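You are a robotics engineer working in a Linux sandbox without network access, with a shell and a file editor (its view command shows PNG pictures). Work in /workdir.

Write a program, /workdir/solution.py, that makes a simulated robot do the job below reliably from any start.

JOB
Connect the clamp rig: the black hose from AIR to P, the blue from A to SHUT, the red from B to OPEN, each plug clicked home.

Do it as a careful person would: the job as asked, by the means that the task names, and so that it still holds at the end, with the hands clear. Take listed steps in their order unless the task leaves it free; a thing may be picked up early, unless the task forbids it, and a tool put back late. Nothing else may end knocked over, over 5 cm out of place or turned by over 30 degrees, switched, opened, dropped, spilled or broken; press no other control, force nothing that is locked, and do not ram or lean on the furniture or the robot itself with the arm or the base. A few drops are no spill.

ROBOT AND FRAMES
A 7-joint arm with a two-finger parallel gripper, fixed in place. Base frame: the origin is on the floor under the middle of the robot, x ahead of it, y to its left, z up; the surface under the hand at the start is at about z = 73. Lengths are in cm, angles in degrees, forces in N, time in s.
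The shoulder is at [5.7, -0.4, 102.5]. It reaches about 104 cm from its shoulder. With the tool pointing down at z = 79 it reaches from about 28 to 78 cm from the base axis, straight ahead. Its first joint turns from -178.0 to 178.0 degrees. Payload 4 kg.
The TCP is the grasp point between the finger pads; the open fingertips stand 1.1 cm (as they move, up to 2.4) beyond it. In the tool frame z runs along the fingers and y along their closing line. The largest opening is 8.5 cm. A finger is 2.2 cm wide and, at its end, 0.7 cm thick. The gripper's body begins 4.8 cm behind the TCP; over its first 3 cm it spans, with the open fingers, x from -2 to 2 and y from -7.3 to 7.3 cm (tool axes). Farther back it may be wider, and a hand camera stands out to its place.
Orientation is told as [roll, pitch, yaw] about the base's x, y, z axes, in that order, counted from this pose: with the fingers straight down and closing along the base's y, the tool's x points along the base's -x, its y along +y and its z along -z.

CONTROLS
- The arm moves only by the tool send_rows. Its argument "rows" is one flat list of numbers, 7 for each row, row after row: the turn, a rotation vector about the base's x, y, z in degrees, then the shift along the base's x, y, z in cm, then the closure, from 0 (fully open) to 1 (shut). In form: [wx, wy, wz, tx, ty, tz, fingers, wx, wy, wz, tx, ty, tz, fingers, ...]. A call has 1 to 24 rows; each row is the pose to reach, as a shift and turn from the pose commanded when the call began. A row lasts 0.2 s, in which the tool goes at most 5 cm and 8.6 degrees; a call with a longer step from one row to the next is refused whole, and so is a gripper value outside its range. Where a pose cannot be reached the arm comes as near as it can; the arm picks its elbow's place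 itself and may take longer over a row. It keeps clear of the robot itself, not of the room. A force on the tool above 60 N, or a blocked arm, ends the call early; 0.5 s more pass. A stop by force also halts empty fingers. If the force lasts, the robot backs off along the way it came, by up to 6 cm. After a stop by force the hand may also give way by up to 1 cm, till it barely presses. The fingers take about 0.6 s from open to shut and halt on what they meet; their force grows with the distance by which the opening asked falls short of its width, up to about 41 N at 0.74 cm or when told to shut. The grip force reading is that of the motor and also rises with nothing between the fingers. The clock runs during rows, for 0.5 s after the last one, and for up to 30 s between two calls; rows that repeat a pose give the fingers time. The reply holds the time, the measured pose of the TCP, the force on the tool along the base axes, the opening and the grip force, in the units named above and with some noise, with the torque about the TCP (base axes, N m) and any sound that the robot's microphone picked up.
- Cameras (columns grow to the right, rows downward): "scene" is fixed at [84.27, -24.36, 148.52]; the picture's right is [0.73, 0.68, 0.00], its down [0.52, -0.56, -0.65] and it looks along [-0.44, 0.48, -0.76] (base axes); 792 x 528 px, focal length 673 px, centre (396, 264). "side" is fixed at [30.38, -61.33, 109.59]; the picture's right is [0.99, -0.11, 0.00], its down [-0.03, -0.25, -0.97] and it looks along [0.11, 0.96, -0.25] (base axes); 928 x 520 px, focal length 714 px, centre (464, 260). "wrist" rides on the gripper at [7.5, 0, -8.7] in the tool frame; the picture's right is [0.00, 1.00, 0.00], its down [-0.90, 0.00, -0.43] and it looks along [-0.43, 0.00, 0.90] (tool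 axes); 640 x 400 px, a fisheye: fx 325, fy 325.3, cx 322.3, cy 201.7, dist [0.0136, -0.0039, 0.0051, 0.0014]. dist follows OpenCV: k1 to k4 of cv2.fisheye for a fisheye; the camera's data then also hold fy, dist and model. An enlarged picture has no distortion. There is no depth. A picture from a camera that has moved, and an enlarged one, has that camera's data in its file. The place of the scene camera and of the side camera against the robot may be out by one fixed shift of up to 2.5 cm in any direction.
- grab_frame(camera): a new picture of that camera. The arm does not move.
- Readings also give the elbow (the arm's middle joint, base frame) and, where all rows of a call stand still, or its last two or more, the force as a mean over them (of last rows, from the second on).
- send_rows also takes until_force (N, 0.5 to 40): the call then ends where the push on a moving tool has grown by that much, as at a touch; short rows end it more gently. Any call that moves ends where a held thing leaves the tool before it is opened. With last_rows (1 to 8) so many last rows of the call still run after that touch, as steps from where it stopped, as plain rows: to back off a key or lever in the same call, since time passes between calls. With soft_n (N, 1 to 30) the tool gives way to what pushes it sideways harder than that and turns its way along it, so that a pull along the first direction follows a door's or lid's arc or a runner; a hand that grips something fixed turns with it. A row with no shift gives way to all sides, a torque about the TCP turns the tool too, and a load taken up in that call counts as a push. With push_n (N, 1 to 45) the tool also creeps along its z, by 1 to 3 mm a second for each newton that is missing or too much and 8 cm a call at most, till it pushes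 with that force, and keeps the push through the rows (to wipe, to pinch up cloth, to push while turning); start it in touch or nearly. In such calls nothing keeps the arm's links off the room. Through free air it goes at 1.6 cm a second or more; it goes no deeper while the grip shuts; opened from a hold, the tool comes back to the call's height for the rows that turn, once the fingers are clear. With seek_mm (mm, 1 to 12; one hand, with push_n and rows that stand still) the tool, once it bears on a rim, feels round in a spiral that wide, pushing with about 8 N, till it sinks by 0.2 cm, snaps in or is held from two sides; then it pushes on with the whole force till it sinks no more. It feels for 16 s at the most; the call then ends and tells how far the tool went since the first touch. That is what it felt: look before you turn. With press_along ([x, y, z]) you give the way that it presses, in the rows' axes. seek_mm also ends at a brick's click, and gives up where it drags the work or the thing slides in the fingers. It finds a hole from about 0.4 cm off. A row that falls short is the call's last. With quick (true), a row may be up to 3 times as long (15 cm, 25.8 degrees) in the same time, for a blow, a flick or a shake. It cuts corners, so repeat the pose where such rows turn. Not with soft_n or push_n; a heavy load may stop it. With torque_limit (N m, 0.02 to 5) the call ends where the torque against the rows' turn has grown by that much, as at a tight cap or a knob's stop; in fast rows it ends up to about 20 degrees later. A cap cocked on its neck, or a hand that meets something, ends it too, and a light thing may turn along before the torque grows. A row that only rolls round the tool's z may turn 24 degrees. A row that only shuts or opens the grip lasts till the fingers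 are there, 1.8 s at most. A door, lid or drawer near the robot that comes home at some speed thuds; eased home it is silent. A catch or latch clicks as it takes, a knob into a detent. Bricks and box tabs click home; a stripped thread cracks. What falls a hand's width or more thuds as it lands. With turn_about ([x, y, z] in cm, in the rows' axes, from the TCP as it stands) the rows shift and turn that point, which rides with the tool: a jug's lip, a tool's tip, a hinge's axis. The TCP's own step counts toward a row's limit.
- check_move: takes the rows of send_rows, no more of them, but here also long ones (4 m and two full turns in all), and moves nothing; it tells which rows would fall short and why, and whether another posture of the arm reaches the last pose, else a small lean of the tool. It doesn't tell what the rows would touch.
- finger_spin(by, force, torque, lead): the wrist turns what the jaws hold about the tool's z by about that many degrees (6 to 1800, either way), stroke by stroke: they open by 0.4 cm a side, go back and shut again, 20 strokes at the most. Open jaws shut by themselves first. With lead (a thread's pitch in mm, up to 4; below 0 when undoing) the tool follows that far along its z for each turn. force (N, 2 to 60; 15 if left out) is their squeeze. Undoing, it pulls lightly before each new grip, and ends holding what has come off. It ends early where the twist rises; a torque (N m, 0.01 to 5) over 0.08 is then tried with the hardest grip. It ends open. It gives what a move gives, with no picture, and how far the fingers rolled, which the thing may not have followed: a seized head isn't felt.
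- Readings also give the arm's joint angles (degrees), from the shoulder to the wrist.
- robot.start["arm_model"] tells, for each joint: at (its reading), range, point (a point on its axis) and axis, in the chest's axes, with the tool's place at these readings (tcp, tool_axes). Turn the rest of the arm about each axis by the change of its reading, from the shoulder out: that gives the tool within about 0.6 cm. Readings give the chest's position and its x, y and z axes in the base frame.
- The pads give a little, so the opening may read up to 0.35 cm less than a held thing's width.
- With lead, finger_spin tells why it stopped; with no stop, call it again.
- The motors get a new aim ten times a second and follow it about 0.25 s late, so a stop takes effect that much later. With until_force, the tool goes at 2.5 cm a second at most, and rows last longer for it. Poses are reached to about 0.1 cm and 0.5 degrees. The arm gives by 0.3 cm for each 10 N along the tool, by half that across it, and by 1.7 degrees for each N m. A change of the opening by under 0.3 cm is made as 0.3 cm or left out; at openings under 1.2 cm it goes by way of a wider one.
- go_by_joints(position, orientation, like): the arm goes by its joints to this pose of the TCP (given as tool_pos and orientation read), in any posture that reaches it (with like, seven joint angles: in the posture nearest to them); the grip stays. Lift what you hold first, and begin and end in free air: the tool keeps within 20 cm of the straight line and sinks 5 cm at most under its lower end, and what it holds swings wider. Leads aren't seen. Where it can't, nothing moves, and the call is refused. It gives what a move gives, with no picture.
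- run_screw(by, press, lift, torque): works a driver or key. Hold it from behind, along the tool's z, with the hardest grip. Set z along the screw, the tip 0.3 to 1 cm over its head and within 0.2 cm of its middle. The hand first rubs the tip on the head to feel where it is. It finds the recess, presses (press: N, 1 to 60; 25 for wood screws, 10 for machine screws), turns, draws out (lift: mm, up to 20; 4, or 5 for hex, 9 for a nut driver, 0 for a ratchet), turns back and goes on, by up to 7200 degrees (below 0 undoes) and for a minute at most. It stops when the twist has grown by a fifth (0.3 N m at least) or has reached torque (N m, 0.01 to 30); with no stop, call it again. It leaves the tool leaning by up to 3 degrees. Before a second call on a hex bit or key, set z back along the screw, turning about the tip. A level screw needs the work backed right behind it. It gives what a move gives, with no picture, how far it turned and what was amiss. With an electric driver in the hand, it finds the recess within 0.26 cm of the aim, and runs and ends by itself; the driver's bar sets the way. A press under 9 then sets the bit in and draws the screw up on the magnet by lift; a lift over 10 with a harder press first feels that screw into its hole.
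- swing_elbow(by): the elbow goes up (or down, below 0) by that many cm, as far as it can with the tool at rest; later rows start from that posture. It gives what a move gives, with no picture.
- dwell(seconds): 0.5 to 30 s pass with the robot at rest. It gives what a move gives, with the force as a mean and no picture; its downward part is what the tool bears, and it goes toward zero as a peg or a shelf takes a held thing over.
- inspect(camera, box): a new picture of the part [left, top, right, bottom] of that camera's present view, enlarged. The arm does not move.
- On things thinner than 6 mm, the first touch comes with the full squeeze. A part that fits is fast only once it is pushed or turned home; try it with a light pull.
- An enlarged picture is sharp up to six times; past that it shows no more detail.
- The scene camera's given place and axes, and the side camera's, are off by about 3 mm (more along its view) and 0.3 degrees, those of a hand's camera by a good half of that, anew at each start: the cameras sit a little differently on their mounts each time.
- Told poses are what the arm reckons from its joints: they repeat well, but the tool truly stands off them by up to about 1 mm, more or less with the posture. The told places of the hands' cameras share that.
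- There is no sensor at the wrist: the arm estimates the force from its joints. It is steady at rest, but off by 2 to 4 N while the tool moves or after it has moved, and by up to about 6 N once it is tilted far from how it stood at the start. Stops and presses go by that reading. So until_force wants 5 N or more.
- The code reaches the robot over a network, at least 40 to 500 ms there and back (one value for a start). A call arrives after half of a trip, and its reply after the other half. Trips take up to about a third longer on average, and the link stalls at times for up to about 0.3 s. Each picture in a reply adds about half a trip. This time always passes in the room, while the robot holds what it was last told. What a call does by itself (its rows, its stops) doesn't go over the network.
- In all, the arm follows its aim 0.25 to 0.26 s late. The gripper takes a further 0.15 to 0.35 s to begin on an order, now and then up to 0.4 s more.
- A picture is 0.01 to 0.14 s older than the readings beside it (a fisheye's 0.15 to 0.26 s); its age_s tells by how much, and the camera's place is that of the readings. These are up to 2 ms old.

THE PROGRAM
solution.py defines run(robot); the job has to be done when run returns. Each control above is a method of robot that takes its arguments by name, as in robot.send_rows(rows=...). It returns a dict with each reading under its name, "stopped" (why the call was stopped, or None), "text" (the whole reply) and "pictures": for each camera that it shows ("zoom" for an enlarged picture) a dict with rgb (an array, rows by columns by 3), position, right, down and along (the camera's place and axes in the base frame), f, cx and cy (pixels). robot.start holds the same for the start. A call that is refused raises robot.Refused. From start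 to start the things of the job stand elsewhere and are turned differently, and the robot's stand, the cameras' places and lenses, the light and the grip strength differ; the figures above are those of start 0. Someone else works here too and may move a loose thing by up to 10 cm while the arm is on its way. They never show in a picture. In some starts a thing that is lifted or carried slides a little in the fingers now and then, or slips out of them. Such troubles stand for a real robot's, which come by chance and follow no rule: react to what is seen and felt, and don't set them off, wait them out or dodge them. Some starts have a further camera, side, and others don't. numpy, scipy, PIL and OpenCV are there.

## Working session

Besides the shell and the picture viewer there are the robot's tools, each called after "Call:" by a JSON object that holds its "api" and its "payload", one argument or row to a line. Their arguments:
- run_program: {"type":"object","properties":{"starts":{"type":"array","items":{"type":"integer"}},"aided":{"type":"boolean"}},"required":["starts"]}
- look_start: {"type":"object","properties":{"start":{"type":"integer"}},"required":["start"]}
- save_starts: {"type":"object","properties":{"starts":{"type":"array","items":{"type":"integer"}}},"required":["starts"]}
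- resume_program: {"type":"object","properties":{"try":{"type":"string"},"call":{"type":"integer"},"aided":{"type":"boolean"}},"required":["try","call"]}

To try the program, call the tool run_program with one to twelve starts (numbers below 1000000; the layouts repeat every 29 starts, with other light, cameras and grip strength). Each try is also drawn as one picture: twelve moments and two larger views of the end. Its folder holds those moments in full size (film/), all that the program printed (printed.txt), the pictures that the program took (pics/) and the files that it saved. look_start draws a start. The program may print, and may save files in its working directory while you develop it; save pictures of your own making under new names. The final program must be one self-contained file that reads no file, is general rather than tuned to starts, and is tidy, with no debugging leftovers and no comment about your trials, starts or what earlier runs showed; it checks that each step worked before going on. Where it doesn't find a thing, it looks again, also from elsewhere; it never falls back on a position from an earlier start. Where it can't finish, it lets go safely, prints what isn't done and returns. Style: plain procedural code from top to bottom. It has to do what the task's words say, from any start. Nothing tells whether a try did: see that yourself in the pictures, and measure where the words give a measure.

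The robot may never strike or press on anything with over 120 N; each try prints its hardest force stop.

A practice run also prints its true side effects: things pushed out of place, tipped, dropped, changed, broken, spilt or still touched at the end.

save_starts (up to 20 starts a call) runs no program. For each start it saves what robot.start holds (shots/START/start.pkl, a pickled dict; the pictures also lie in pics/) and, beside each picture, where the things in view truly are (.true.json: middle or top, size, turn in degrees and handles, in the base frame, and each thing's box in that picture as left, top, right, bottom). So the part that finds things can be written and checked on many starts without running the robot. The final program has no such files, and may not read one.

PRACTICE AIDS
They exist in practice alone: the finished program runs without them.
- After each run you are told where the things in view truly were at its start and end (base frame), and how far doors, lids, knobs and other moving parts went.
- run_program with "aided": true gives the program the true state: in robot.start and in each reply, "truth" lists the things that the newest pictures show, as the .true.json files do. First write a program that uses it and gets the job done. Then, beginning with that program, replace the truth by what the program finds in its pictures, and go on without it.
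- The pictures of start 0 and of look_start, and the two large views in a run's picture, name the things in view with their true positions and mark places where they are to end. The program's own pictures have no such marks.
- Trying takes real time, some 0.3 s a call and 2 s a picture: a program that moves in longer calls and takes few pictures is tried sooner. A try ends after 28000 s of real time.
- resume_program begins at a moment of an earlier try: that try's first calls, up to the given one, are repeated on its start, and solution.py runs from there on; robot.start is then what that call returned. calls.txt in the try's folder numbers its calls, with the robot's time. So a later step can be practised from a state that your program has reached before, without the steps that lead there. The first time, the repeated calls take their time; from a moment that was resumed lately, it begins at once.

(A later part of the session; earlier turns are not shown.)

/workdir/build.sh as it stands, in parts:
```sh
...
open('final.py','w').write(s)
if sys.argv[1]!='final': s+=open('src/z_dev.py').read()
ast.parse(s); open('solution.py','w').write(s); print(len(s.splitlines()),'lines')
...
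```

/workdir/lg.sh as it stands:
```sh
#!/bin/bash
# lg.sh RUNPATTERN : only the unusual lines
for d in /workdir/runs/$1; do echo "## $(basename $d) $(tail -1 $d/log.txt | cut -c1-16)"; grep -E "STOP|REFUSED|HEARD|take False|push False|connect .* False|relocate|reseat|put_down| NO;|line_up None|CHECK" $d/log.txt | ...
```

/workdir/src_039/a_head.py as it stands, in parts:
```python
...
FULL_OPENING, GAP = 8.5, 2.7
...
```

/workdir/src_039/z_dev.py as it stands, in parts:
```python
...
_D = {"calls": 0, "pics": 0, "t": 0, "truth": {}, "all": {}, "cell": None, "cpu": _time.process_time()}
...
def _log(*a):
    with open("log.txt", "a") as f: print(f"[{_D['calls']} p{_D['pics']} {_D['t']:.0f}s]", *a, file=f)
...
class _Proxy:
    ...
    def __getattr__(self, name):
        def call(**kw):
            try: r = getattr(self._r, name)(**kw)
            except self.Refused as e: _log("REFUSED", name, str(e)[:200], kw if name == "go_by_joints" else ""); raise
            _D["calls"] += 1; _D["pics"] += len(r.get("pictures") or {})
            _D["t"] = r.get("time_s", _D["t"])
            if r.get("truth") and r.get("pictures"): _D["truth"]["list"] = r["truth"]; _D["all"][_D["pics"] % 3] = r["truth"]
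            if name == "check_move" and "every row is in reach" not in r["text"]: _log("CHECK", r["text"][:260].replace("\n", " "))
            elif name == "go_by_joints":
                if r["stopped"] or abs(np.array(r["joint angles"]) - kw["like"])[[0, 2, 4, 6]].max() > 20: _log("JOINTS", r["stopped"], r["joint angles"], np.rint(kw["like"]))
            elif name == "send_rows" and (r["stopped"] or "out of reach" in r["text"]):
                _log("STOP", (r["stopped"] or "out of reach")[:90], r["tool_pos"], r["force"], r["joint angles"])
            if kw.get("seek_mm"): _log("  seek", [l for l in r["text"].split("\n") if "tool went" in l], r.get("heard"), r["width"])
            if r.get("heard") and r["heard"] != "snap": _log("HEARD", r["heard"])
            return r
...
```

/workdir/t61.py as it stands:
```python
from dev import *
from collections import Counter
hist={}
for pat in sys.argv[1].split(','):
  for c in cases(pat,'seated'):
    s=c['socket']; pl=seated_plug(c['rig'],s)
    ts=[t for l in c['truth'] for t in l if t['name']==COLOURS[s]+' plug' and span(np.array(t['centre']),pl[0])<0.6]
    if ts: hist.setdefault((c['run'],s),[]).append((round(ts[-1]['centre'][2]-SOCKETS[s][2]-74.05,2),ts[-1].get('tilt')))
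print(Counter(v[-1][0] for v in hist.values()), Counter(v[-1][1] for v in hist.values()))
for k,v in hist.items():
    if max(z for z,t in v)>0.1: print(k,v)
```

```bash
cd /workdir && python3 - <<'P'
p='src/z_dev.py'; s=open(p).read()
s=s.replace('''            if kw.get("seek_mm")''','''            if "elbow" in r and _D["cell"] is not None:
                w = _D["cell"]["wall"]; g = w[1] - np.array(r["elbow"]) @ w[0]
                if g < 16: _log(f"GAP {g:.1f}", r["joint angles"])
            for l in r.get("text", "").split("\\n"):
                if "leant" in l or "hardest press" in l: _log("LEANT", l[:200])
            if kw.get("seek_mm")''',1)
open(p,'w').write(s)
s=open('lg.sh').read().replace('STOP|REFUSED','STOP|GAP|LEANT|REFUSED'); open('lg.sh','w').write(s)
P
./build.sh; python3 -c "
for l in (19,10,9,8,5,6,23,16,1,21): print(l,[s for s in range(2000,2090) if s%29==l])"
```

```text
1456 lines
19 [2020, 2049, 2078]
10 [2011, 2040, 2069]
9 [2010, 2039, 2068]
8 [2009, 2038, 2067]
5 [2006, 2035, 2064]
6 [2007, 2036, 2065]
23 [2024, 2053, 2082]
16 [2017, 2046, 2075]
1 [2002, 2031, 2060, 2089]
21 [2022, 2051, 2080]
```

Call:
{"api": "run_program", "payload": {
  "starts": [274301,2020,2011,2040,2010,2009,2006,2007,2024,2017,2049,2022],
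  "aided": true
}}

```text
start 274301: the program ran to its end; ended at 610 s after 341 calls; force stops 0; side effects: none; picture: runs/056_start274301/film.png
truly, at the start (base frame, cm): black hose middle [27.1, 26.9, 73.5]; black plug middle [32.5, 36.1, 73.9], turned -29.0 degrees; black plug middle [35.7, 33.2, 73.7], turned -42.0 degrees; blue hose middle [33.9, 44.9, 73.6]; blue plug middle [28.0, 36.0, 73.9], turned 147.0 degrees; blue plug middle [24.9, 39.0, 73.7], turned 135.0 degrees; red hose middle [30.4, 49.2, 73.6]; red plug middle [21.7, 42.9, 73.7], turned 111.0 degrees; red plug middle [20.2, 46.6, 73.7], turned 114.0 degrees; clamp rig middle [56.0, 20.1, 76.6], turned -51.0 degrees
truly, at the end (base frame, cm): black hose middle [50.5, 23.0, 90.1]; black plug middle [49.1, 27.3, 80.1], turned 142.0 degrees; black plug middle [50.4, 19.1, 80.1], turned 159.0 degrees; blue hose middle [53.2, 22.6, 88.6]; blue plug middle [53.5, 15.4, 80.1], turned 167.0 degrees; blue plug middle [57.5, 26.5, 80.7], turned 0.0 degrees; red hose middle [59.2, 16.0, 89.6]; red plug middle [63.2, 19.4, 80.7], turned 6.0 degrees; red plug middle [56.5, 11.6, 80.1], turned -46.0 degrees; clamp rig middle [56.0, 20.1, 76.6], turned -51.0 degrees
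All six plugs are clicked home.

start 2020: the program ran to its end; ended at 715 s after 408 calls; force stops 0; side effects: none; picture: runs/056_start2020/film.png
truly, at the start (base frame, cm): black hose middle [27.1, 26.9, 73.5]; black plug middle [32.5, 36.1, 73.9], turned -29.0 degrees; black plug middle [35.7, 33.2, 73.7], turned -42.0 degrees; blue hose middle [33.9, 44.9, 73.6]; blue plug middle [28.0, 36.0, 73.9], turned 147.0 degrees; blue plug middle [24.9, 39.0, 73.7], turned 135.0 degrees; red hose middle [30.4, 49.2, 73.6]; red plug middle [21.7, 42.9, 73.7], turned 111.0 degrees; red plug middle [20.2, 46.6, 73.7], turned 114.0 degrees; clamp rig middle [56.0, 20.1, 76.6], turned -51.0 degrees
truly, at the end (base frame, cm): black hose middle [50.5, 22.9, 90.1]; black plug middle [49.1, 27.3, 80.1], turned 140.0 degrees; black plug middle [50.4, 19.1, 80.1], turned 152.0 degrees; blue hose middle [53.3, 22.5, 88.6]; blue plug middle [53.4, 15.3, 80.1], turned 167.0 degrees; blue plug middle [57.5, 26.5, 80.7], turned -18.0 degrees; red hose middle [59.1, 15.7, 89.5]; red plug middle [63.2, 19.4, 80.7], turned -8.0 degrees; red plug middle [56.5, 11.6, 80.1], turned -46.0 degrees; clamp rig middle [56.0, 20.1, 76.6], turned -51.0 degrees
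All six plugs are clicked home.

start 2011: the program ran to its end; ended at 680 s after 378 calls; force stops 0; side effects: none; picture: runs/056_start2011/film.png
truly, at the start (base frame, cm): black hose middle [40.6, 13.3, 73.6]; black plug middle [51.3, 14.7, 73.9], turned -82.0 degrees; black plug middle [50.7, 10.4, 73.7], turned -94.0 degrees; blue hose middle [55.7, 18.6, 73.6]; blue plug middle [45.3, 16.1, 73.9], turned 102.0 degrees; blue plug middle [45.2, 20.1, 73.7], turned 94.0 degrees; red hose middle [54.7, 26.2, 73.5]; red plug middle [44.5, 22.9, 73.9], turned 109.0 degrees; red plug middle [44.2, 27.2, 73.7], turned 96.0 degrees; clamp rig middle [58.7, -12.0, 76.6], turned -117.0 degrees
truly, at the end (base frame, cm): black hose middle [58.6, -3.7, 90.2]; black plug middle [55.5, -7.4, 80.1], turned -103.0 degrees; black plug middle [62.5, -2.8, 80.1], turned -56.0 degrees; blue hose middle [59.2, -11.2, 89.4]; blue plug middle [53.3, -11.6, 80.1], turned 120.0 degrees; blue plug middle [65.1, -10.8, 80.7], turned 158.0 degrees; red hose middle [56.4, -17.1, 89.8]; red plug middle [51.1, -15.9, 80.1], turned 126.0 degrees; red plug middle [61.1, -18.9, 80.6], turned 177.0 degrees; clamp rig middle [58.7, -12.0, 76.6], turned -117.0 degrees
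All six plugs are clicked home.

start 2040: the program ran to its end; ended at 845 s after 454 calls; force stops 0; side effects: none; picture: runs/056_start2040/film.png
truly, at the start (base frame, cm): black hose middle [40.6, 13.3, 73.6]; black plug middle [51.3, 14.7, 73.9], turned -82.0 degrees; black plug middle [50.7, 10.4, 73.7], turned -94.0 degrees; blue hose middle [55.7, 18.6, 73.6]; blue plug middle [45.3, 16.1, 73.9], turned 102.0 degrees; blue plug middle [45.2, 20.1, 73.7], turned 94.0 degrees; red hose middle [54.7, 26.2, 73.5]; red plug middle [44.5, 22.9, 73.9], turned 109.0 degrees; red plug middle [44.2, 27.2, 73.7], turned 96.0 degrees
truly, at the end (base frame, cm): black hose middle [58.7, -6.3, 90.2]; black plug middle [62.5, -2.8, 80.1], turned 80.0 degrees; black plug middle [55.5, -7.4, 80.1], turned 148.0 degrees; blue hose middle [59.3, -11.1, 89.4]; blue plug middle [53.3, -11.6, 80.1], turned 115.0 degrees; blue plug middle [65.1, -10.8, 80.7], turned 142.0 degrees; red hose middle [56.2, -17.2, 89.7]; red plug middle [51.2, -15.9, 80.1], turned 116.0 degrees; red plug middle [61.0, -18.9, 80.7], turned 159.0 degrees; clamp rig middle [58.7, -12.0, 76.6], turned -117.0 degrees
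All six plugs are clicked home.

start 2010: the program ran to its end; ended at 543 s after 306 calls; force stops 0; side effects: none; picture: runs/056_start2010/film.png
truly, at the start (base frame, cm): black hose middle [34.9, 17.1, 73.5]; black plug middle [45.6, 18.3, 73.9], turned -83.0 degrees; black plug middle [45.1, 13.9, 73.7], turned -96.0 degrees; blue hose middle [50.7, 23.1, 73.5]; blue plug middle [40.3, 20.6, 73.9], turned 104.0 degrees; blue plug middle [40.2, 24.9, 73.7], turned 93.0 degrees; red hose middle [45.7, 28.7, 73.7]; red plug middle [35.0, 28.4, 73.9], turned 94.0 degrees; red plug middle [35.7, 32.6, 73.7], turned 81.0 degrees
truly, at the end (base frame, cm): black hose middle [44.5, -0.1, 90.2]; black plug middle [45.5, 4.5, 80.1], turned 130.0 degrees; black plug middle [42.4, -3.3, 80.1], turned 166.0 degrees; blue hose middle [47.3, -2.4, 89.3]; blue plug middle [43.1, -8.0, 80.1], turned 152.0 degrees; blue plug middle [52.3, -0.6, 80.7], turned -48.0 degrees; red hose middle [48.9, -9.7, 89.8]; red plug middle [43.7, -12.8, 80.1], turned 148.0 degrees; red plug middle [53.5, -9.5, 80.7], turned -72.0 degrees; clamp rig middle [47.7, -5.3, 76.6], turned -82.0 degrees
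All six plugs are clicked home.

start 2009: the program ran to its end; ended at 643 s after 340 calls; force stops 0; side effects: none; picture: runs/056_start2009/film.png
truly, at the start (base frame, cm): black hose middle [31.0, 18.5, 73.5]; black plug middle [41.4, 20.9, 73.9], turned -76.0 degrees; black plug middle [41.4, 16.5, 73.7], turned -89.0 degrees; blue hose middle [45.7, 28.1, 73.5]; blue plug middle [35.3, 25.6, 73.9], turned 104.0 degrees; blue plug middle [35.2, 29.9, 73.7], turned 92.0 degrees; red hose middle [43.4, 34.3, 73.7]; red plug middle [32.7, 34.1, 73.9], turned 92.0 degrees; red plug middle [33.5, 38.3, 73.7], turned 80.0 degrees
truly, at the end (base frame, cm): black hose middle [39.0, -2.9, 90.2]; black plug middle [38.1, -6.9, 80.1], turned -3.0 degrees; black plug middle [42.0, 0.5, 80.1], turned -58.0 degrees; blue hose middle [43.2, -6.7, 89.3]; blue plug middle [38.3, -11.7, 80.1], turned 149.0 degrees; blue plug middle [48.3, -5.2, 80.7], turned -62.0 degrees; red hose middle [44.1, -13.8, 89.7]; red plug middle [38.6, -16.5, 80.1], turned 138.0 degrees; red plug middle [48.6, -14.2, 80.7], turned -83.0 degrees; clamp rig middle [43.2, -9.4, 76.6], turned -88.0 degrees
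All six plugs are clicked home.

start 2006: the program ran to its end; ended at 537 s after 311 calls; force stops 0; side effects: none; picture: runs/056_start2006/film.png
truly, at the start (base frame, cm): black hose middle [36.6, 26.4, 73.5]; black plug middle [41.9, 35.7, 73.9], turned -28.0 degrees; black plug middle [45.1, 32.8, 73.7], turned -41.0 degrees; blue hose middle [40.8, 45.1, 73.5]; blue plug middle [35.2, 36.0, 73.9], turned 149.0 degrees; blue plug middle [32.1, 38.9, 73.7], turned 137.0 degrees; red hose middle [32.7, 50.1, 73.5]; red plug middle [28.5, 40.2, 73.9], turned 158.0 degrees; red plug middle [25.0, 42.7, 73.7], turned 146.0 degrees; clamp rig middle [63.2, 17.9, 76.6], turned -65.0 degrees
truly, at the end (base frame, cm): black hose middle [59.1, 20.5, 89.5]; black plug middle [58.3, 26.7, 80.1], turned 127.0 degrees; black plug middle [57.5, 18.3, 80.1], turned 150.0 degrees; blue hose middle [62.1, 20.2, 89.2]; blue plug middle [59.6, 14.0, 80.1], turned 148.0 degrees; blue plug middle [66.3, 23.7, 80.7], turned -146.0 degrees; red hose middle [65.8, 12.9, 89.7]; red plug middle [61.6, 9.6, 80.1], turned 158.0 degrees; red plug middle [70.0, 15.5, 80.7], turned -133.0 degrees; clamp rig middle [63.2, 17.9, 76.6], turned -65.0 degrees
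All six plugs are clicked home.

start 2007: the program ran to its end; ended at 703 s after 375 calls; force stops 0; side effects: none; picture: runs/056_start2007/film.png
truly, at the start (base frame, cm): black hose middle [37.1, 29.4, 73.5]; black plug middle [41.1, 39.4, 73.9], turned -21.0 degrees; black plug middle [44.7, 36.8, 73.7], turned -35.0 degrees; blue hose middle [40.3, 45.5, 73.9]; blue plug middle [35.1, 36.1, 73.9], turned 152.0 degrees; blue plug middle [31.9, 39.1, 73.8], turned 140.0 degrees; red hose middle [38.2, 49.2, 73.8]; red plug middle [29.6, 43.0, 73.8], turned 125.0 degrees; red plug middle [27.8, 46.7, 73.7], turned 115.0 degrees; clamp rig middle [60.9, 24.6, 76.6], turned -61.0 degrees
truly, at the end (base frame, cm): black hose middle [55.8, 28.1, 90.1]; black plug middle [55.4, 33.0, 80.1], turned 116.0 degrees; black plug middle [55.2, 24.6, 80.1], turned 166.0 degrees; blue hose middle [60.9, 26.0, 89.4]; blue plug middle [57.6, 20.5, 80.1], turned 158.0 degrees; blue plug middle [63.5, 30.6, 80.7], turned -142.0 degrees; red hose middle [63.6, 19.8, 89.6]; red plug middle [59.8, 16.2, 80.1], turned 152.0 degrees; red plug middle [67.9, 22.7, 80.7], turned -178.0 degrees; clamp rig middle [60.9, 24.6, 76.6], turned -61.0 degrees
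All six plugs are clicked home.

start 2024: the program ran to its end; ended at 800 s after 435 calls; force stops 0; side effects: none; picture: runs/056_start2024/film.png
truly, at the start (base frame, cm): black hose middle [36.3, 8.4, 73.5]; black plug middle [46.1, 12.7, 73.9], turned -65.0 degrees; black plug middle [46.9, 8.5, 73.7], turned -78.0 degrees; blue hose middle [55.6, 19.3, 74.1]; blue plug middle [45.4, 15.6, 73.9], turned 113.0 degrees; blue plug middle [45.3, 20.1, 73.8], turned 104.0 degrees; red hose middle [50.2, 23.1, 73.7]; red plug middle [39.6, 24.0, 73.8], turned 81.0 degrees; red plug middle [40.7, 28.0, 73.7], turned 74.0 degrees; clamp rig middle [55.1, -13.7, 76.6], turned -74.0 degrees
truly, at the end (base frame, cm): black hose middle [50.0, -7.4, 90.3]; black plug middle [49.6, -12.5, 80.1], turned 39.0 degrees; black plug middle [51.6, -4.3, 80.1], turned -34.0 degrees; blue hose middle [51.1, -12.4, 85.7]; blue plug middle [51.0, -17.2, 80.1], turned 117.0 degrees; blue plug middle [59.0, -8.4, 80.7], turned 111.0 degrees; red hose middle [57.0, -17.8, 89.6]; red plug middle [52.3, -21.7, 80.1], turned 109.0 degrees; red plug middle [61.5, -17.1, 80.7], turned -62.0 degrees; clamp rig middle [55.1, -13.7, 76.6], turned -74.0 degrees
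All six plugs are clicked home.

start 2017: the program ran to its end; ended at 577 s after 306 calls; force stops 0; side effects: none; picture: runs/056_start2017/film.png
truly, at the start (base frame, cm): black hose middle [40.6, 16.7, 73.6]; black plug middle [50.9, 19.6, 73.9], turned -75.0 degrees; black plug middle [51.0, 15.4, 73.7], turned -85.0 degrees; blue hose middle [50.7, 23.7, 73.6]; blue plug middle [40.3, 20.8, 73.9], turned 105.0 degrees; blue plug middle [40.2, 25.0, 73.7], turned 95.0 degrees; red hose middle [49.9, 31.1, 73.5]; red plug middle [39.8, 27.6, 73.9], turned 110.0 degrees; red plug middle [39.3, 31.9, 73.7], turned 98.0 degrees; clamp rig middle [47.6, -4.4, 76.6], turned -93.0 degrees
truly, at the end (base frame, cm): black hose middle [44.5, 3.0, 90.2]; black plug middle [42.8, -1.4, 80.1], turned -28.0 degrees; black plug middle [47.4, 5.6, 80.1], turned -68.0 degrees; blue hose middle [48.2, -1.5, 89.5]; blue plug middle [42.6, -6.2, 80.1], turned 143.0 degrees; blue plug middle [53.1, -0.7, 80.7], turned -43.0 degrees; red hose middle [48.2, -8.9, 89.8]; red plug middle [42.3, -11.0, 80.1], turned 147.0 degrees; red plug middle [52.6, -9.7, 80.7], turned -83.0 degrees; clamp rig middle [47.7, -4.4, 76.6], turned -93.0 degrees
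All six plugs are clicked home.

start 2049: the program ran to its end; ended at 748 s after 388 calls; force stops 0; side effects: none; picture: runs/056_start2049/film.png
truly, at the start (base frame, cm): black hose middle [27.1, 26.9, 73.5]; black plug middle [32.5, 36.1, 73.9], turned -29.0 degrees; black plug middle [35.7, 33.2, 73.7], turned -42.0 degrees; blue hose middle [33.9, 44.9, 73.6]; blue plug middle [28.0, 36.0, 73.9], turned 147.0 degrees; blue plug middle [24.9, 39.0, 73.7], turned 135.0 degrees; red hose middle [30.4, 49.2, 73.6]; red plug middle [21.7, 42.9, 73.7], turned 111.0 degrees; red plug middle [20.2, 46.6, 73.7], turned 114.0 degrees; clamp rig middle [56.0, 20.1, 76.6], turned -51.0 degrees
truly, at the end (base frame, cm): black hose middle [49.0, 22.6, 90.4]; black plug middle [50.4, 19.1, 80.1], turned 61.0 degrees; black plug middle [49.1, 27.3, 80.1], turned -4.0 degrees; blue hose middle [53.2, 22.6, 88.6]; blue plug middle [53.4, 15.3, 80.1], turned 167.0 degrees; blue plug middle [57.5, 26.5, 80.7], turned -20.0 degrees; red hose middle [59.1, 15.8, 89.5]; red plug middle [63.2, 19.5, 80.7], turned -7.0 degrees; red plug middle [56.5, 11.6, 80.1], turned -48.0 degrees; clamp rig middle [56.0, 20.1, 76.6], turned -51.0 degrees
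All six plugs are clicked home.

start 2022: the program ran to its end; ended at 563 s after 309 calls; force stops 0; side effects: none; picture: runs/056_start2022/film.png
truly, at the start (base frame, cm): black hose middle [33.0, 27.8, 73.5]; black plug middle [39.3, 36.5, 73.9], turned -35.0 degrees; black plug middle [42.2, 33.2, 73.7], turned -48.0 degrees; blue hose middle [40.8, 45.1, 73.5]; blue plug middle [35.2, 35.9, 73.9], turned 149.0 degrees; blue plug middle [32.1, 38.9, 73.7], turned 137.0 degrees; red hose middle [33.8, 52.2, 73.5]; red plug middle [30.5, 42.0, 73.9], turned 163.0 degrees; red plug middle [26.9, 44.2, 73.7], turned 151.0 degrees; clamp rig middle [61.6, 22.3, 76.6], turned -58.0 degrees
truly, at the end (base frame, cm): black hose middle [56.3, 26.0, 90.1]; black plug middle [55.6, 30.4, 80.1], turned 127.0 degrees; black plug middle [55.9, 22.0, 80.1], turned 150.0 degrees; blue hose middle [60.2, 24.8, 89.3]; blue plug middle [58.4, 17.9, 80.1], turned 157.0 degrees; blue plug middle [63.9, 28.4, 80.7], turned 32.0 degrees; red hose middle [64.6, 17.5, 89.6]; red plug middle [61.0, 13.8, 80.1], turned 157.0 degrees; red plug middle [68.6, 20.8, 80.7], turned -134.0 degrees; clamp rig middle [61.6, 22.3, 76.6], turned -58.0 degrees
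All six plugs are clicked home.
```

```bash
cd /workdir && cp final_039.py solution.py; ./lg.sh "056_*" 230; python3 t61.py "056_*"
```

```text
## 056_start2006 [310 p82 534s] c
[96 p29 184s] STOP  6: force [58.34, 16.97, 82.04] [-2.4, -2.3, 3.2] [-5.7, 60.2, -12.1, 65.2, -24.6, 76.2, -51.8]
## 056_start2007 [374 p100 700s] 
[40 p14 84s] STOP  5: the held thing left the tool; the commanded pose is now the measured one [41.54, 37.34, 81.95] [1.9, -1.3, 0.0] [-16.7, 76.3, -60.4, 133.7, -0.4, -38.9, 66.0]
[40 p14 84s] take False cost 4.6 [-0.78  0.    2.03] a39.0 s0.0 side[ 0.2 -0.   1. ] L-39 w168 spin200 arc0 land-102 near [(4.31, 0.31)] width 0.0 18.2 q[-17  76 -60 134   0 -39  66] | true [41.1, 39.4, 73.9] y-21.0 t98
[43 p14 90s] put_down
[43 p14 90s] == connect AIR False cpu 8
[223 p61 423s] STOP  7: force [54.05, 14.77, 78.86] [-0.6, -0.1, 1.1] [11.1, 44.2, -9.2, 93.5, 9.0, 43.0, -84.2]
[226 p61 428s] HEARD thud
[226 p61 428s] put_down
[226 p61 428s] == connect SHUT False cpu 42
## 056_start2009 [339 p92 640s] c
[43 p14 87s] put_down
[43 p14 87s] relocate
[43 p14 87s] == connect AIR False cpu 9
## 056_start2010 [305 p82 540s] c
[35 p13 73s] GAP 14.1 [106.3, 76.7, 75.0, 143.4, 34.6, -30.8, -101.9]
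[37 p14 76s] GAP 13.0 [105.6, 87.5, 69.0, 142.5, 27.6, -35.4, -106.4]
[38 p14 78s] GAP 13.1 [105.9, 90.2, 67.2, 142.1, 24.7, -36.2, -107.3]
[39 p14 80s] GAP 13.1 [105.9, 90.2, 67.2, 142.1, 24.7, -36.2, -107.3]
[40 p14 81s] GAP 14.1 [106.6, 76.8, 75.0, 142.9, 35.5, -30.0, -103.3]
## 056_start2011 [377 p102 677s] 
[43 p14 80s] put_down
[43 p14 80s] relocate
[43 p14 80s] == connect AIR False cpu 10
[78 p24 136s] put_down
[78 p24 136s] relocate
[78 p24 136s] == connect AIR False cpu 17
## 056_start2017 [305 p82 574s] c
## 056_start2020 [407 p114 712s] 
[267 p76 480s] put_down
[267 p76 480s] relocate
[267 p76 480s] == connect B False cpu 46
[302 p86 538s] put_down
[302 p86 538s] relocate
[302 p86 538s] == connect B False cpu 55
## 056_start2022 [308 p82 560s] c
## 056_start2024 [434 p114 797s] 
[190 p53 354s] STOP  4: the held thing left the tool; the commanded pose is now the measured one [38.66, -21.62, 86.26] [1.8, 1.1, -0.9] [-55.4, 24.6, -9.8, 119.2, -25.0, 34.7, -69.4]
[193 p53 359s] put_down
[193 p53 359s] == connect SHUT False cpu 29
[215 p60 402s] take False cost 3.1 [-0.47  0.    1.93] a33.0 s0.0 side[ 0.4 -0.9 -0.2] L143 w292 spin207 arc235 land-66 near [(3.74, 1.05)] width 0.0 28.7 q[-89  62 -48 124 -34   6 -43] | true [46.6, -15.8, 75.4] y41.0 t47
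[218 p60 407s] put_down
[218 p60 407s] == connect SHUT False cpu 32
[241 p67 454s] STOP  5: the held thing left the tool; the commanded pose is now the measured one [43.56, -20.31, 81.84] [1.5, 0.4, -0.3] [-64.8, 34.9, -29.1, 123.6, -21.3, 12.7, -36.1]
[241 p67 454s] take False cost 4.4 [-0.45  0.    1.96] a39.0 s0.0 side[ 0.7 -0.6  0.4] L163 w251 spin189 arc203 land-78 near [(4.73, 0.15)] width 0.0 30.1 q[-65  35 -29 124 -21  13 -36] | true [46.1, -19.2, 74.8] y75.0 t38
[244 p67 459s] put_down
[244 p67 459s] == connect SHUT False cpu 35
[262 p71 496s] HEARD pop
[283 p75 526s] == reseat A False
[414 p111 773s] STOP  6: force [62.59, -15.93, 83.29] [1.1, 0.9, 2.3] [-8.0, 68.6, -20.0, 41.6, 43.2, 98.7, 42.4]
## 056_start2040 [453 p130 843s] 
[291 p88 526s] STOP  4: the held thing left the tool; the commanded pose is now the measured one [45.67, 23.17, 80.82] [0.7, -1.3, -0.7] [22.2, 65.9, -6.2, 54.1, -4.0, 100.1, 166.0]
[291 p88 526s] take False cost 3.4 [-0.7   0.    2.11] a51.0 s0.0 side[-0.  0.  1.] L-3 w18 spin48 arc0 land-75 near [(4.61, 0.15)] width 0.0 27.4 q[ 22  66  -6  54  -4 100 166] | true [44.5, 22.9, 73.9] y109.0 t98
[294 p88 532s] put_down
[294 p88 532s] == connect B False cpu 48
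[326 p98 605s] STOP  4: the held thing left the tool; the commanded pose is now the measured one [45.33, 23.01, 80.2] [-0.5, -2.3, 0.3] [22.6, 68.7, -6.2, 51.0, -3.7, 103.5, 166.8]
[326 p98 605s] take False cost 3.3 [-0.26  0.    2.08] a51.0 s0.0 side[-0.1  0.1  1. ] L17 w17 spin67 arc0 land-56 near [(4.75, 0.15)] width 0.0 26.1 q[ 23  69  -6  51  -4 104 167] | true [43.9, 22.6, 73.9] y110.0 t98
[328 p98 608s] STOP out of reach [49.29, 24.0, 84.5] [-0.3, -1.3, -2.4] [21.6, 73.1, -11.3, 32.6, 0.1, 117.6, 164.3]
[329 p98 609s] STOP out of reach [49.24, 23.96, 85.25] [0.5, 0.5, -2.2] [21.6, 72.1, -11.3, 33.3, 0.2, 117.5, 164.0]
[330 p98 611s] put_down
[330 p98 611s] == connect B False cpu 57
[382 p112 730s]   push False [0.7, -1.4, -3.3] [(0.46, 5.1), (0.67, 5.9), (0.8, 10.9), (0.93, 13.4), (0.97, 17.2), (1.03, 23.0), (1.1, 28.3), (1.1, 10.7), (1.09, 2.5)] [0.8, -2.1, 2.5] q[-46  65  14  90 -67  90 -19]
[391 p116 744s] STOP  6: force [49.88, -17.99, 81.82] [3.7, 0.3, -1.3] [-45.9, 62.6, 15.1, 90.6, -65.7, 89.1, -20.5]
[394 p116 749s] STOP  2: it sank and bears again, or is held from two sides; the commanded pose i [50.07, -17.82, 80.68] [1.7, -0.6, -0.8] [-46.5, 63.9, 14.2, 91.2, -66.9, 88.0, -18.1]
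## 056_start2049 [387 p105 744s] 
[248 p67 487s] put_down
[248 p67 487s] relocate
[248 p67 487s] == connect B False cpu 42
[283 p77 549s] put_down
[283 p77 549s] relocate
[283 p77 549s] == connect B False cpu 51
## 056_start274301 [340 p92 608s] c
[236 p64 431s] put_down
[236 p64 431s] relocate
[236 p64 431s] == connect B False cpu 39
Counter({0.05: 71, -0.05: 1}) Counter({1: 39, 0: 24, 2: 6, 3: 2, 4: 1})
```

```bash
cd /workdir && sed -n '/== connect A True/,/== connect SHUT True/p' runs/056_start2007/log.txt | cut -c1-260; echo; sed -n '/== connect P True/,/== connect SHUT True/p' runs/056_start2024/log.txt | cut -c1-260; echo;  sed -n '/== connect SHUT True/,/== connect B True/p' runs/056_start2020/log.txt | cut -c1-260; echo;  sed -n '1,/== connect AIR True/p' runs/056_start2011/log.txt | cut -c1-260
```

```text
[194 p53 357s] == connect A True cpu 32
[201 p56 369s] check_rig (array([ 60.85,  24.85,  72.86, 299.13]), 0.62) A 4.4 z0.04 xy0.07; AIR 5.3 z0.06 xy0.15; P 4.6 z0.08 xy0.16;
[202 p56 371s] JOINTS None [52.6, 42.2, 22.6, 52.5, -15.0, 87.5, -13.2] [ 43.  20.   0.  80.   0.  80. -22.]
[208 p59 377s] find blue [4.04, 1.5, 1.35, 1.26, 1.01, 1.0] 
      [52.81 14.58 75.32] y-70 t7 loc[  5.  -11.9   2.6] | true [52.9, 14.5, 75.2] y167.0 t6
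[217 p60 402s] take True cost 6.7 [-0.45  0.    1.96] a39.0 s0.0 side[ 0.5 -0.9 -0.1] L1 w314 spin59 arc188 land-171 near [(5.1, 0.11)] width 1.36 25.0 q[-52  58 -55 129 -21  -5 -77] | true [52.9, 14.5, 75.2] y167.0 t6
[220 p61 409s]   held [ 0.07 -0.18  3.85] a32.5 s-5.7 m6.6 [63.08 31.51 85.56] y-14 t8 | true [63.2, 31.4, 85.5] y-128.0 t9
[223 p61 423s] STOP stopped in row 7: the force on the tool changed by as much as was asked; the commanded pos [54.05, 14.77, 78.86] [-0.6, -0.1, 1.1] [11.1, 44.2, -9.2, 93.5, 9.0, 43.0, -84.2]
[226 p61 428s] HEARD thud
[226 p61 428s] put_down
[226 p61 428s] == connect SHUT False cpu 42
[233 p64 440s] check_rig (array([ 60.84,  24.88,  72.83, 299.18]), 0.63) A 4.1 z0.09 xy0.04; AIR 5.3 z0.01 xy0.11; P 4.6 z0.13 xy0.13;
[234 p64 442s] JOINTS None [52.6, 42.3, 22.5, 52.3, -15.0, 87.6, -13.5] [ 43.  20.   0.  80.   0.  80. -22.]
[240 p67 448s] find blue [4.96, 2.48, 2.31, 1.69, 1.54, 1.41] 
      [55.02 12.66 75.22] y-103 t14 loc[  7.7 -11.    2.5] | true [55.1, 12.6, 75.2] y166.0 t14
[249 p68 472s] take True cost 6.0 [-0.45  0.    1.96] a39.0 s0.0 side[ 0.7 -0.8 -0. ] L1 w297 spin44 arc167 land-167 near [(5.36, 0.17)] width 1.4 25.2 q[-51  56 -53 125 -30   0 -54] | true [55.1, 12.6, 75.2] y166.0 t14
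[252 p69 479s]   held [-0.49  0.03  2.19] a39.3 s0.0 m9.4 [63.18 30.83 87.22] y172 t1 | true [63.3, 30.7, 87.2] y-145.0 t0
[256 p71 484s]   socket [63.43 30.72 79.75] [0.09 0.05 0.15] loc [-3.84  5.25  6.75] m0.57
[257 p72 484s]   held [-0.46  0.04  2.16] a36.6 s0.1 m10.1 [63.31 30.67 83.03] y29 t3 | true [63.4, 30.6, 83.0] y-144.0 t3
[267 p72 496s]   push True [1.2, -0.8, -0.7] [(0.48, 3.3), (0.72, 5.8), (0.77, 7.9), (0.84, 11.4), (0.88, 13.8), (1.34, 14.3), (1.34, 16.9), (1.34, 11.7), (1.33, 7.5)] [-0.9, -3.4, 7.5] q[  6  70 -19  40 -18  82 -69]
[270 p72 501s] == connect SHUT True cpu 47

[112 p32 192s] == connect P True cpu 16
[119 p35 203s] check_rig (array([ 55.17, -13.65,  72.87, 286.7 ]), 0.69) AIR 5.0 z-0.08 xy0.12; P 5.0 z-0.03 xy0.09;
[126 p38 210s] wall (91, 46.4)
[133 p41 218s] find blue [4.99, 4.99, 4.99, 4.99, 4.95, 4.94] 
      [45.24 20.   73.78] y96 t97 loc[-35.    0.5   0.7] | true [45.3, 20.1, 73.8] y104.0 t96 
      [45.39 15.49 73.9 ] y103 t101 loc[-30.6  -0.6   0.9] | true [45.4, 15.6, 73.9] y113.0 t99
[144 p42 261s] take True cost 4.1 [-0.11  0.    2.37] a63.0 s0.0 side[0.  0.2 1. ] L-37 w9 spin57 arc0 land-108 near [(5.19, 0.1)] width 1.4 38.3 q[ 10  61 -18  63   8  95 166] | true [45.4, 15.6, 73.9] y113.0 t99
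[149 p43 287s]   held [-0.1  -0.09  2.35] a64.3 s-0.0 m8.5 [ 50.91 -17.3   86.78] y162 t1 | true [50.9, -17.4, 86.8] y109.0 t2
[153 p45 292s]   socket [ 50.98 -17.12  79.01] [0.08 0.01 0.01] loc [ 2.17 -5.02  6.01] m0.62
[154 p46 292s]   held [-0.11 -0.09  2.36] a65.3 s0.1 m8.6 [ 50.8  -17.14  84.97] y160 t1 | true [50.7, -17.2, 85.0] y108.0 t1
[163 p46 303s]   push True [-1.4, 0.2, 1.6] [(0.47, 7.1), (0.7, 9.2), (0.79, 13.0), (0.91, 17.1), (1.27, 15.9), (1.28, 21.7), (1.27, 10.2), (1.27, 8.3)] [0.1, 1.1, 8.3] q[-52  67   3  77 -52  89 -28]
[166 p46 310s] == connect A True cpu 25
[173 p49 321s] check_rig (array([ 55.21, -13.64,  72.81, 286.8 ]), 0.68) A 4.9 z0.05 xy0.08; AIR 4.9 z-0.12 xy0.09; P 4.9 z-0.07 xy0.08;
[180 p52 330s] find blue [4.5, 4.5, 1.83, 1.82, 1.36, 1.11] 
      [ 43.71 -18.69  75.24] y-129 t9 loc[  1.5 -12.4   2.5] | true [43.7, -18.6, 75.2] y119.0 t9
[189 p53 353s] take True cost 2.5 [-0.45  0.    1.96] a39.0 s0.0 side[ 0.4 -0.9 -0. ] L143 w288 spin206 arc215 land-51 near [(5.1, 0.06)] width 1.35 37.7 q[-92  47 -38 124 -39  24 -36] | true [43.7, -18.6, 75.2] y119.0 t9
[190 p53 354s] STOP stopped in row 4: the held thing left the tool; the commanded pose is now the measured one [38.66, -21.62, 86.26] [1.8, 1.1, -0.9] [-55.4, 24.6, -9.8, 119.2, -25.0, 34.7, -69.4]
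[193 p53 359s] put_down
[193 p53 359s] == connect SHUT False cpu 29
[200 p56 372s] check_rig (array([ 55.2 , -13.64,  72.85, 286.81]), 0.68) A 5.0 z0.08 xy0.08; AIR 5.0 z-0.06 xy0.12; P 5.0 z-0.01 xy0.09;
[207 p59 380s] find blue [3.61, 1.35, 1.31, 1.27, 1.27, 1.2] 
      [ 45.24 -16.33  75.17] y-90 t14 loc[ -0.3 -10.3   2.4] | true [45.2, -16.3, 75.2] y108.0 t13
[215 p60 402s] take False cost 3.1 [-0.47  0.    1.93] a33.0 s0.0 side[ 0.4 -0.9 -0.2] L143 w292 spin207 arc235 land-66 near [(3.74, 1.05)] width 0.0 28.7 q[-89  62 -48 124 -34   6 -43] | true [46.6, -15.8, 75.4] y41.0 t47
[218 p60 407s] put_down
[218 p60 407s] == connect SHUT False cpu 32
[225 p63 420s] check_rig (array([ 55.2 , -13.65,  72.85, 286.85]), 0.68) A 4.9 z0.03 xy0.12; AIR 4.9 z-0.06 xy0.13; P 5.0 z-0.01 xy0.10;
[232 p66 429s] find blue [4.63, 4.62, 2.18, 1.26, 1.19, 1.18] 
      [ 46.07 -19.41  74.86] y-157 t35 loc[  2.8 -10.4   2.1] | true [46.1, -19.3, 74.9] y80.0 t34
[241 p67 454s] STOP stopped in row 5: the held thing left the tool; the commanded pose is now the measured one [43.56, -20.31, 81.84] [1.5, 0.4, -0.3] [-64.8, 34.9, -29.1, 123.6, -21.3, 12.7, -36.1]
[241 p67 454s] take False cost 4.4 [-0.45  0.    1.96] a39.0 s0.0 side[ 0.7 -0.6  0.4] L163 w251 spin189 arc203 land-78 near [(4.73, 0.15)] width 0.0 30.1 q[-65  35 -29 124 -21  13 -36] | true [46.1, -19.2, 74.8] y75.0 t38
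[244 p67 459s] put_down
[244 p67 459s] == connect SHUT False cpu 35
[251 p70 471s] check_rig (array([ 55.2 , -13.65,  72.83, 286.78]), 0.68) A 4.9 z0.03 xy0.10; AIR 4.9 z-0.07 xy0.12; P 4.9 z-0.03 xy0.09;
[262 p71 496s] HEARD pop
[262 p71 496s] take True cost 3.3 [-0.45  0.    1.96] a39.0 s0.0 side[ 0.8 -0.6  0. ] L-27 w267 spin10 arc0 land-80 near [(5.14, 0.08)] width 1.35 37.4 q[-57  48 -16  83 -25  69 -52] | true [51.0, -17.1, 80.1] y108.0 t1
[267 p72 506s]   held [-0.52 -0.08  2.11] a42.9 s0.1 m9.8 [ 50.9  -16.99  86.73] y166 t4 | true [50.9, -17.0, 86.8] y116.0 t4
[271 p74 511s]   socket [ 50.99 -16.95  78.92] [ 0.09  0.17 -0.08] loc [ 2.01 -4.96  5.92] m0.58
[272 p75 511s]   held [-0.52 -0.08  2.09] a42.9 s0.2 m9.8 [ 50.78 -17.18  82.4 ] y91 t0 | true [50.8, -17.2, 82.5] y117.0 t0
[280 p75 521s]   push True [0.3, -1.0, 1.2] [(0.54, 7.5), (0.63, 12.7), (0.73, 16.7), (1.18, 14.6), (1.18, 17.9), (1.17, 10.5), (1.17, 6.6)] [-0.6, -1.3, 6.6] q[-42  55   3  80 -38  76 -35]
[283 p75 526s] == reseat A False
[290 p78 538s] check_rig (array([ 55.18, -13.61,  72.77, 286.73]), 0.65) A 4.8 z-0.05 xy0.07; AIR 5.0 z-0.11 xy0.08; P 4.7 z-0.07 xy0.08;
[297 p81 546s] find blue [5.44, 5.44, 5.44, 5.44, 3.32, 2.87] 
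      [ 55.92 -13.65  75.52] y-84 t57 loc[0.2 0.5 2.7] | true [55.9, -13.6, 75.6] y43.0 t57
[306 p82 564s] take True cost 5.5 [0.11 0.   2.15] a63.0 s0.0 side[0.3 0.5 0.8] L153 w165 spin81 arc12 land112 near [(4.99, 0.11)] width 1.35 37.5 q[-19  46   1  76  -7  66  24] | true [55.9, -13.6, 75.6] y43.0 t57
[309 p83 570s]   held [ 0.14 -0.08  2.2 ] a63.6 s0.3 m9.2 [58.92 -8.44 87.32] y-10 t1 | true [59.0, -8.4, 87.4] y113.0 t1
[313 p85 575s]   socket [58.91 -8.46 79.59] [-0.05 -0.05 -0.01] loc [-3.82  5.08  6.59] m0.65
[314 p86 575s]   held [ 0.16 -0.08  2.17] a63.9 s0.2 m9.3 [58.94 -8.43 85.35] y76 t0 | true [59.0, -8.4, 85.4] y113.0 t0
[323 p86 587s]   push True [1.0, 0.0, 2.5] [(0.47, 8.7), (0.71, 10.3), (0.79, 14.3), (0.88, 17.1), (1.28, 14.3), (1.29, 19.4), (1.28, 10.9), (1.28, 9.1)] [0.2, 2.0, 9.1] q[24 70  9 65 45 87 42]
[326 p86 593s] == connect SHUT True cpu 48

[230 p66 412s] == connect SHUT True cpu 35
[237 p69 422s] check_rig (array([ 56.07,  20.16,  72.78, 308.95]), 0.66) A 4.7 z0.03 xy0.10; AIR 5.1 z-0.02 xy0.13; P 3.8 z0.01 xy0.13; SHUT 5.2 z0.03 xy0.05;
[244 p72 429s] wall (134, 39.7)
[251 p75 436s] find red [4.91, 4.91, 4.91, 4.91, 4.81, 4.81] 
      [31.85 39.12 73.76] y-50 t94 loc[-30.   -6.9   0.7] | true [31.7, 39.1, 73.8] y-154.0 t94 
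      [32.81 36.86 73.75] y-77 t86 loc[-27.8  -7.5   0.8] | true [32.7, 36.9, 73.8] y65.0 t85
[259 p76 460s] take True cost 19.1 [3.42 0.85 2.72] a80.0 s0.0 side[ 0.5 -0.2  0.9] Lnan w0 spin0 arc0 land51 near [(5.23, 0.09)] width 0.51 36.4 q[  3  39 -45 135 -27  -5   0] | true [32.7, 36.9, 73.8] y65.0 t85
[267 p76 480s] put_down
[267 p76 480s] relocate
[267 p76 480s] == connect B False cpu 46
[274 p79 488s] check_rig (array([ 56.03,  20.12,  72.75, 308.96]), 0.67) A 4.6 z0.04 xy0.06; AIR 5.0 z-0.07 xy0.14; P 3.7 z0.07 xy0.09; SHUT 4.9 z0.03 xy0.07;
[281 p82 495s] wall (135, 38.4)
[288 p85 502s] find red [5.08, 5.08, 5.08, 5.01, 5.01, 5.01] 
      [50.12 40.05 73.66] y-85 t91 loc[-19.3   7.9   0.7] | true [50.0, 40.1, 73.7] y96.0 t90 
      [49.94 42.35 73.63] y-93 t89 loc[-21.2   9.2   0.6] | true [49.9, 42.4, 73.7] y87.0 t90
[289 p85 514s] JOINTS None [57.3, 40.0, 23.3, 57.0, -14.6, 85.4, -40.6] [ 47.  20.   0.  80.   0.  80. -50.]
[296 p86 527s] take True cost 9.0 [3.42 0.   2.72] a80.0 s0.0 side[0. 0. 1.] Lnan w0 spin0 arc0 land51 near [(5.31, 0.02)] width 0.51 35.7 q[ 64  47  24  82 -14  48 -42] | true [49.9, 42.4, 73.7] y87.0 t90
[302 p86 538s] put_down
[302 p86 538s] relocate
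[302 p86 538s] == connect B False cpu 55
[309 p89 548s] check_rig (array([ 56.05,  20.15,  72.76, 308.9 ]), 0.67) A 4.6 z-0.01 xy0.06; AIR 4.9 z-0.08 xy0.09; P 3.8 z-0.04 xy0.10; SHUT 5.0 z-0.02 xy0.03;
[316 p92 555s] wall (134, 39.5)
[323 p95 562s] find red [4.89, 4.89, 4.88, 4.88, 4.88, 4.88] 
      [38.47 42.89 73.63] y-86 t90 loc[-28.9   0.7   0.6] | true [38.4, 42.9, 73.7] y93.0 t90 
      [38.04 46.45 73.66] y-91 t90 loc[-31.9   2.6   0.7] | true [38.0, 46.5, 73.7] y90.0 t90
[334 p96 593s] take True cost 9.5 [-0.11  0.    2.37] a63.0 s0.0 side[-0. -0.  1.] L-19 w237 spin-69 arc0 land-92 near [(5.21, 0.05)] width 1.41 36.1 q[ 88  45  28  97  12  32 -80] | true [38.0, 46.5, 73.7] y90.0 t90
[339 p97 606s]   held [-0.21 -0.04  2.42] a61.9 s0.2 m9.0 [56.49 11.69 86.77] y31 t1 | true [56.5, 11.6, 86.7] y-46.0 t1
[343 p99 611s]   socket [56.46 11.6  79.05] [-0.07  0.05  0.05] loc [ 6.87 -5.12  6.05] m0.57
[344 p100 611s]   held [-0.19 -0.03  2.4 ] a64.0 s-0.4 m8.6 [56.53 11.44 84.37] y-148 t2 | true [56.5, 11.4, 84.4] y-46.0 t2
[353 p100 622s]   push True [0.7, -2.1, -4.7] [(0.53, 1.6), (0.63, 5.4), (0.73, 9.1), (1.16, 6.4), (1.16, 10.2), (1.18, 15.0), (1.17, 7.2), (1.16, 1.6)] [-0.5, -1.9, 1.6] q[-18  72  -5  61 -44  93 -39]
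[356 p100 628s] == connect B True cpu 66

[9 p4 16s] fit_rig [ 58.9  -12.03  73.24 243.37] [([58.7, -12.0, 76.6], -117.0)]
[11 p5 21s] fit_rig [ 58.59 -12.15  73.19 243.36] [([58.7, -12.0, 76.6], -117.0)]
[13 p6 25s] fit_rig [ 58.9  -12.    73.13 243.34] [([58.7, -12.0, 76.6], -117.0)]
[15 p7 29s] fit_rig [ 58.69 -11.74  73.2  243.4 ] [([58.7, -12.0, 76.6], -117.0)]
[15 p7 29s] measure [ 58.7  -11.96  73.   243.37] [-0.21  0.    0.24]
[15 p7 29s] check_rig (array([ 58.89, -12.01,  73.27, 243.34]), 0.71)
[22 p10 41s] wall (88, 50.8)
[29 p13 49s] find black [3.89, 3.89, 3.72, 3.67, 3.67, 3.47] 
      [50.69 10.38 73.79] y-97 t93 loc[-16.3 -17.4   0.8] | true [50.7, 10.4, 73.7] y-94.0 t92 
      [51.29 14.71 73.89] y-91 t99 loc[-20.4 -18.8   0.9] | true [51.3, 14.7, 73.9] y-82.0 t98
[37 p14 70s] take True cost 2.5 [-0.08  0.45  2.1 ] a80.0 s0.0 side[ 0.1 -0.1  1. ] Lnan w0 spin0 arc0 land117 near [(3.64, 0.05)] width 1.41 41.7 q[ 28  31   6 118  17  14 -39] | true [51.3, 14.7, 73.9] y-82.0 t98
[43 p14 80s] put_down
[43 p14 80s] relocate
[43 p14 80s] == connect AIR False cpu 10
[50 p17 90s] check_rig (array([ 58.71, -11.97,  73.04, 243.36]), 0.71)
[57 p20 97s] wall (88, 50.9)
[64 p23 105s] find black [3.86, 3.86, 3.82, 3.04, 3.04, 3.01] 
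      [53.26 21.45 73.9 ] y-88 t98 loc[-27.3 -20.1   0.9] | true [53.3, 21.5, 73.9] y-77.0 t99
[72 p24 126s] take True cost 5.9 [-0.08 -0.45  2.1 ] a80.0 s0.0 side[ 0.1 -0.1  1. ] Lnan w0 spin0 arc0 land117 near [(3.74, 0.06)] width 1.36 41.8 q[ 39  35  13 110   2  19 -29] | true [53.3, 21.5, 73.9] y-77.0 t99
[78 p24 136s] put_down
[78 p24 136s] relocate
[78 p24 136s] == connect AIR False cpu 17
[85 p27 144s] check_rig (array([ 58.71, -12.01,  73.05, 243.35]), 0.71)
[92 p30 151s] wall (90, 48.9)
[99 p33 159s] find black [4.07, 4.07, 4.06, 3.87, 3.87, 3.87] 
      [57.23 15.14 73.95] y-99 t99 loc[-23.5 -13.7   0.9] | true [57.3, 15.2, 73.9] y32.0 t98 
      [55.61 11.45 73.78] y-102 t92 loc[-19.5 -13.5   0.8] | true [55.6, 11.5, 73.7] y-100.0 t92
[110 p34 189s] take True cost 9.1 [-0.11  0.    2.37] a63.0 s0.0 side[ 0. -0.  1.] L-163 w206 spin-268 arc0 land-57 near [(4.09, 0.06)] width 1.41 41.7 q[ 44  35  29 122  14   2 -50] | true [55.6, 11.5, 73.7] y-100.0 t92
[115 p35 202s]   held [-0.1   0.06  2.48] a61.7 s0.3 m8.5 [62.43 -2.83 86.71] y-167 t1 | true [62.5, -2.7, 86.7] y-56.0 t1
[119 p37 207s]   socket [62.48 -2.7  79.03] [ 0.03 -0.01  0.03] loc [-9.97 -0.77  6.03] m0.59
[120 p38 207s]   held [-0.1   0.06  2.48] a61.7 s0.1 m8.3 [62.35 -2.62 84.37] y89 t0 | true [62.4, -2.5, 84.4] y-56.0 t2
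[129 p38 218s]   push True [0.7, 2.8, -0.5] [(0.43, 5.9), (0.69, 7.7), (0.8, 11.5), (0.87, 15.1), (1.29, 10.6), (1.3, 15.6), (1.29, 9.5), (1.29, 4.5)] [-0.5, 1.0, 4.5] q[32 77 26 49 26 91 54]
[132 p38 224s] == connect AIR True cpu 26
```

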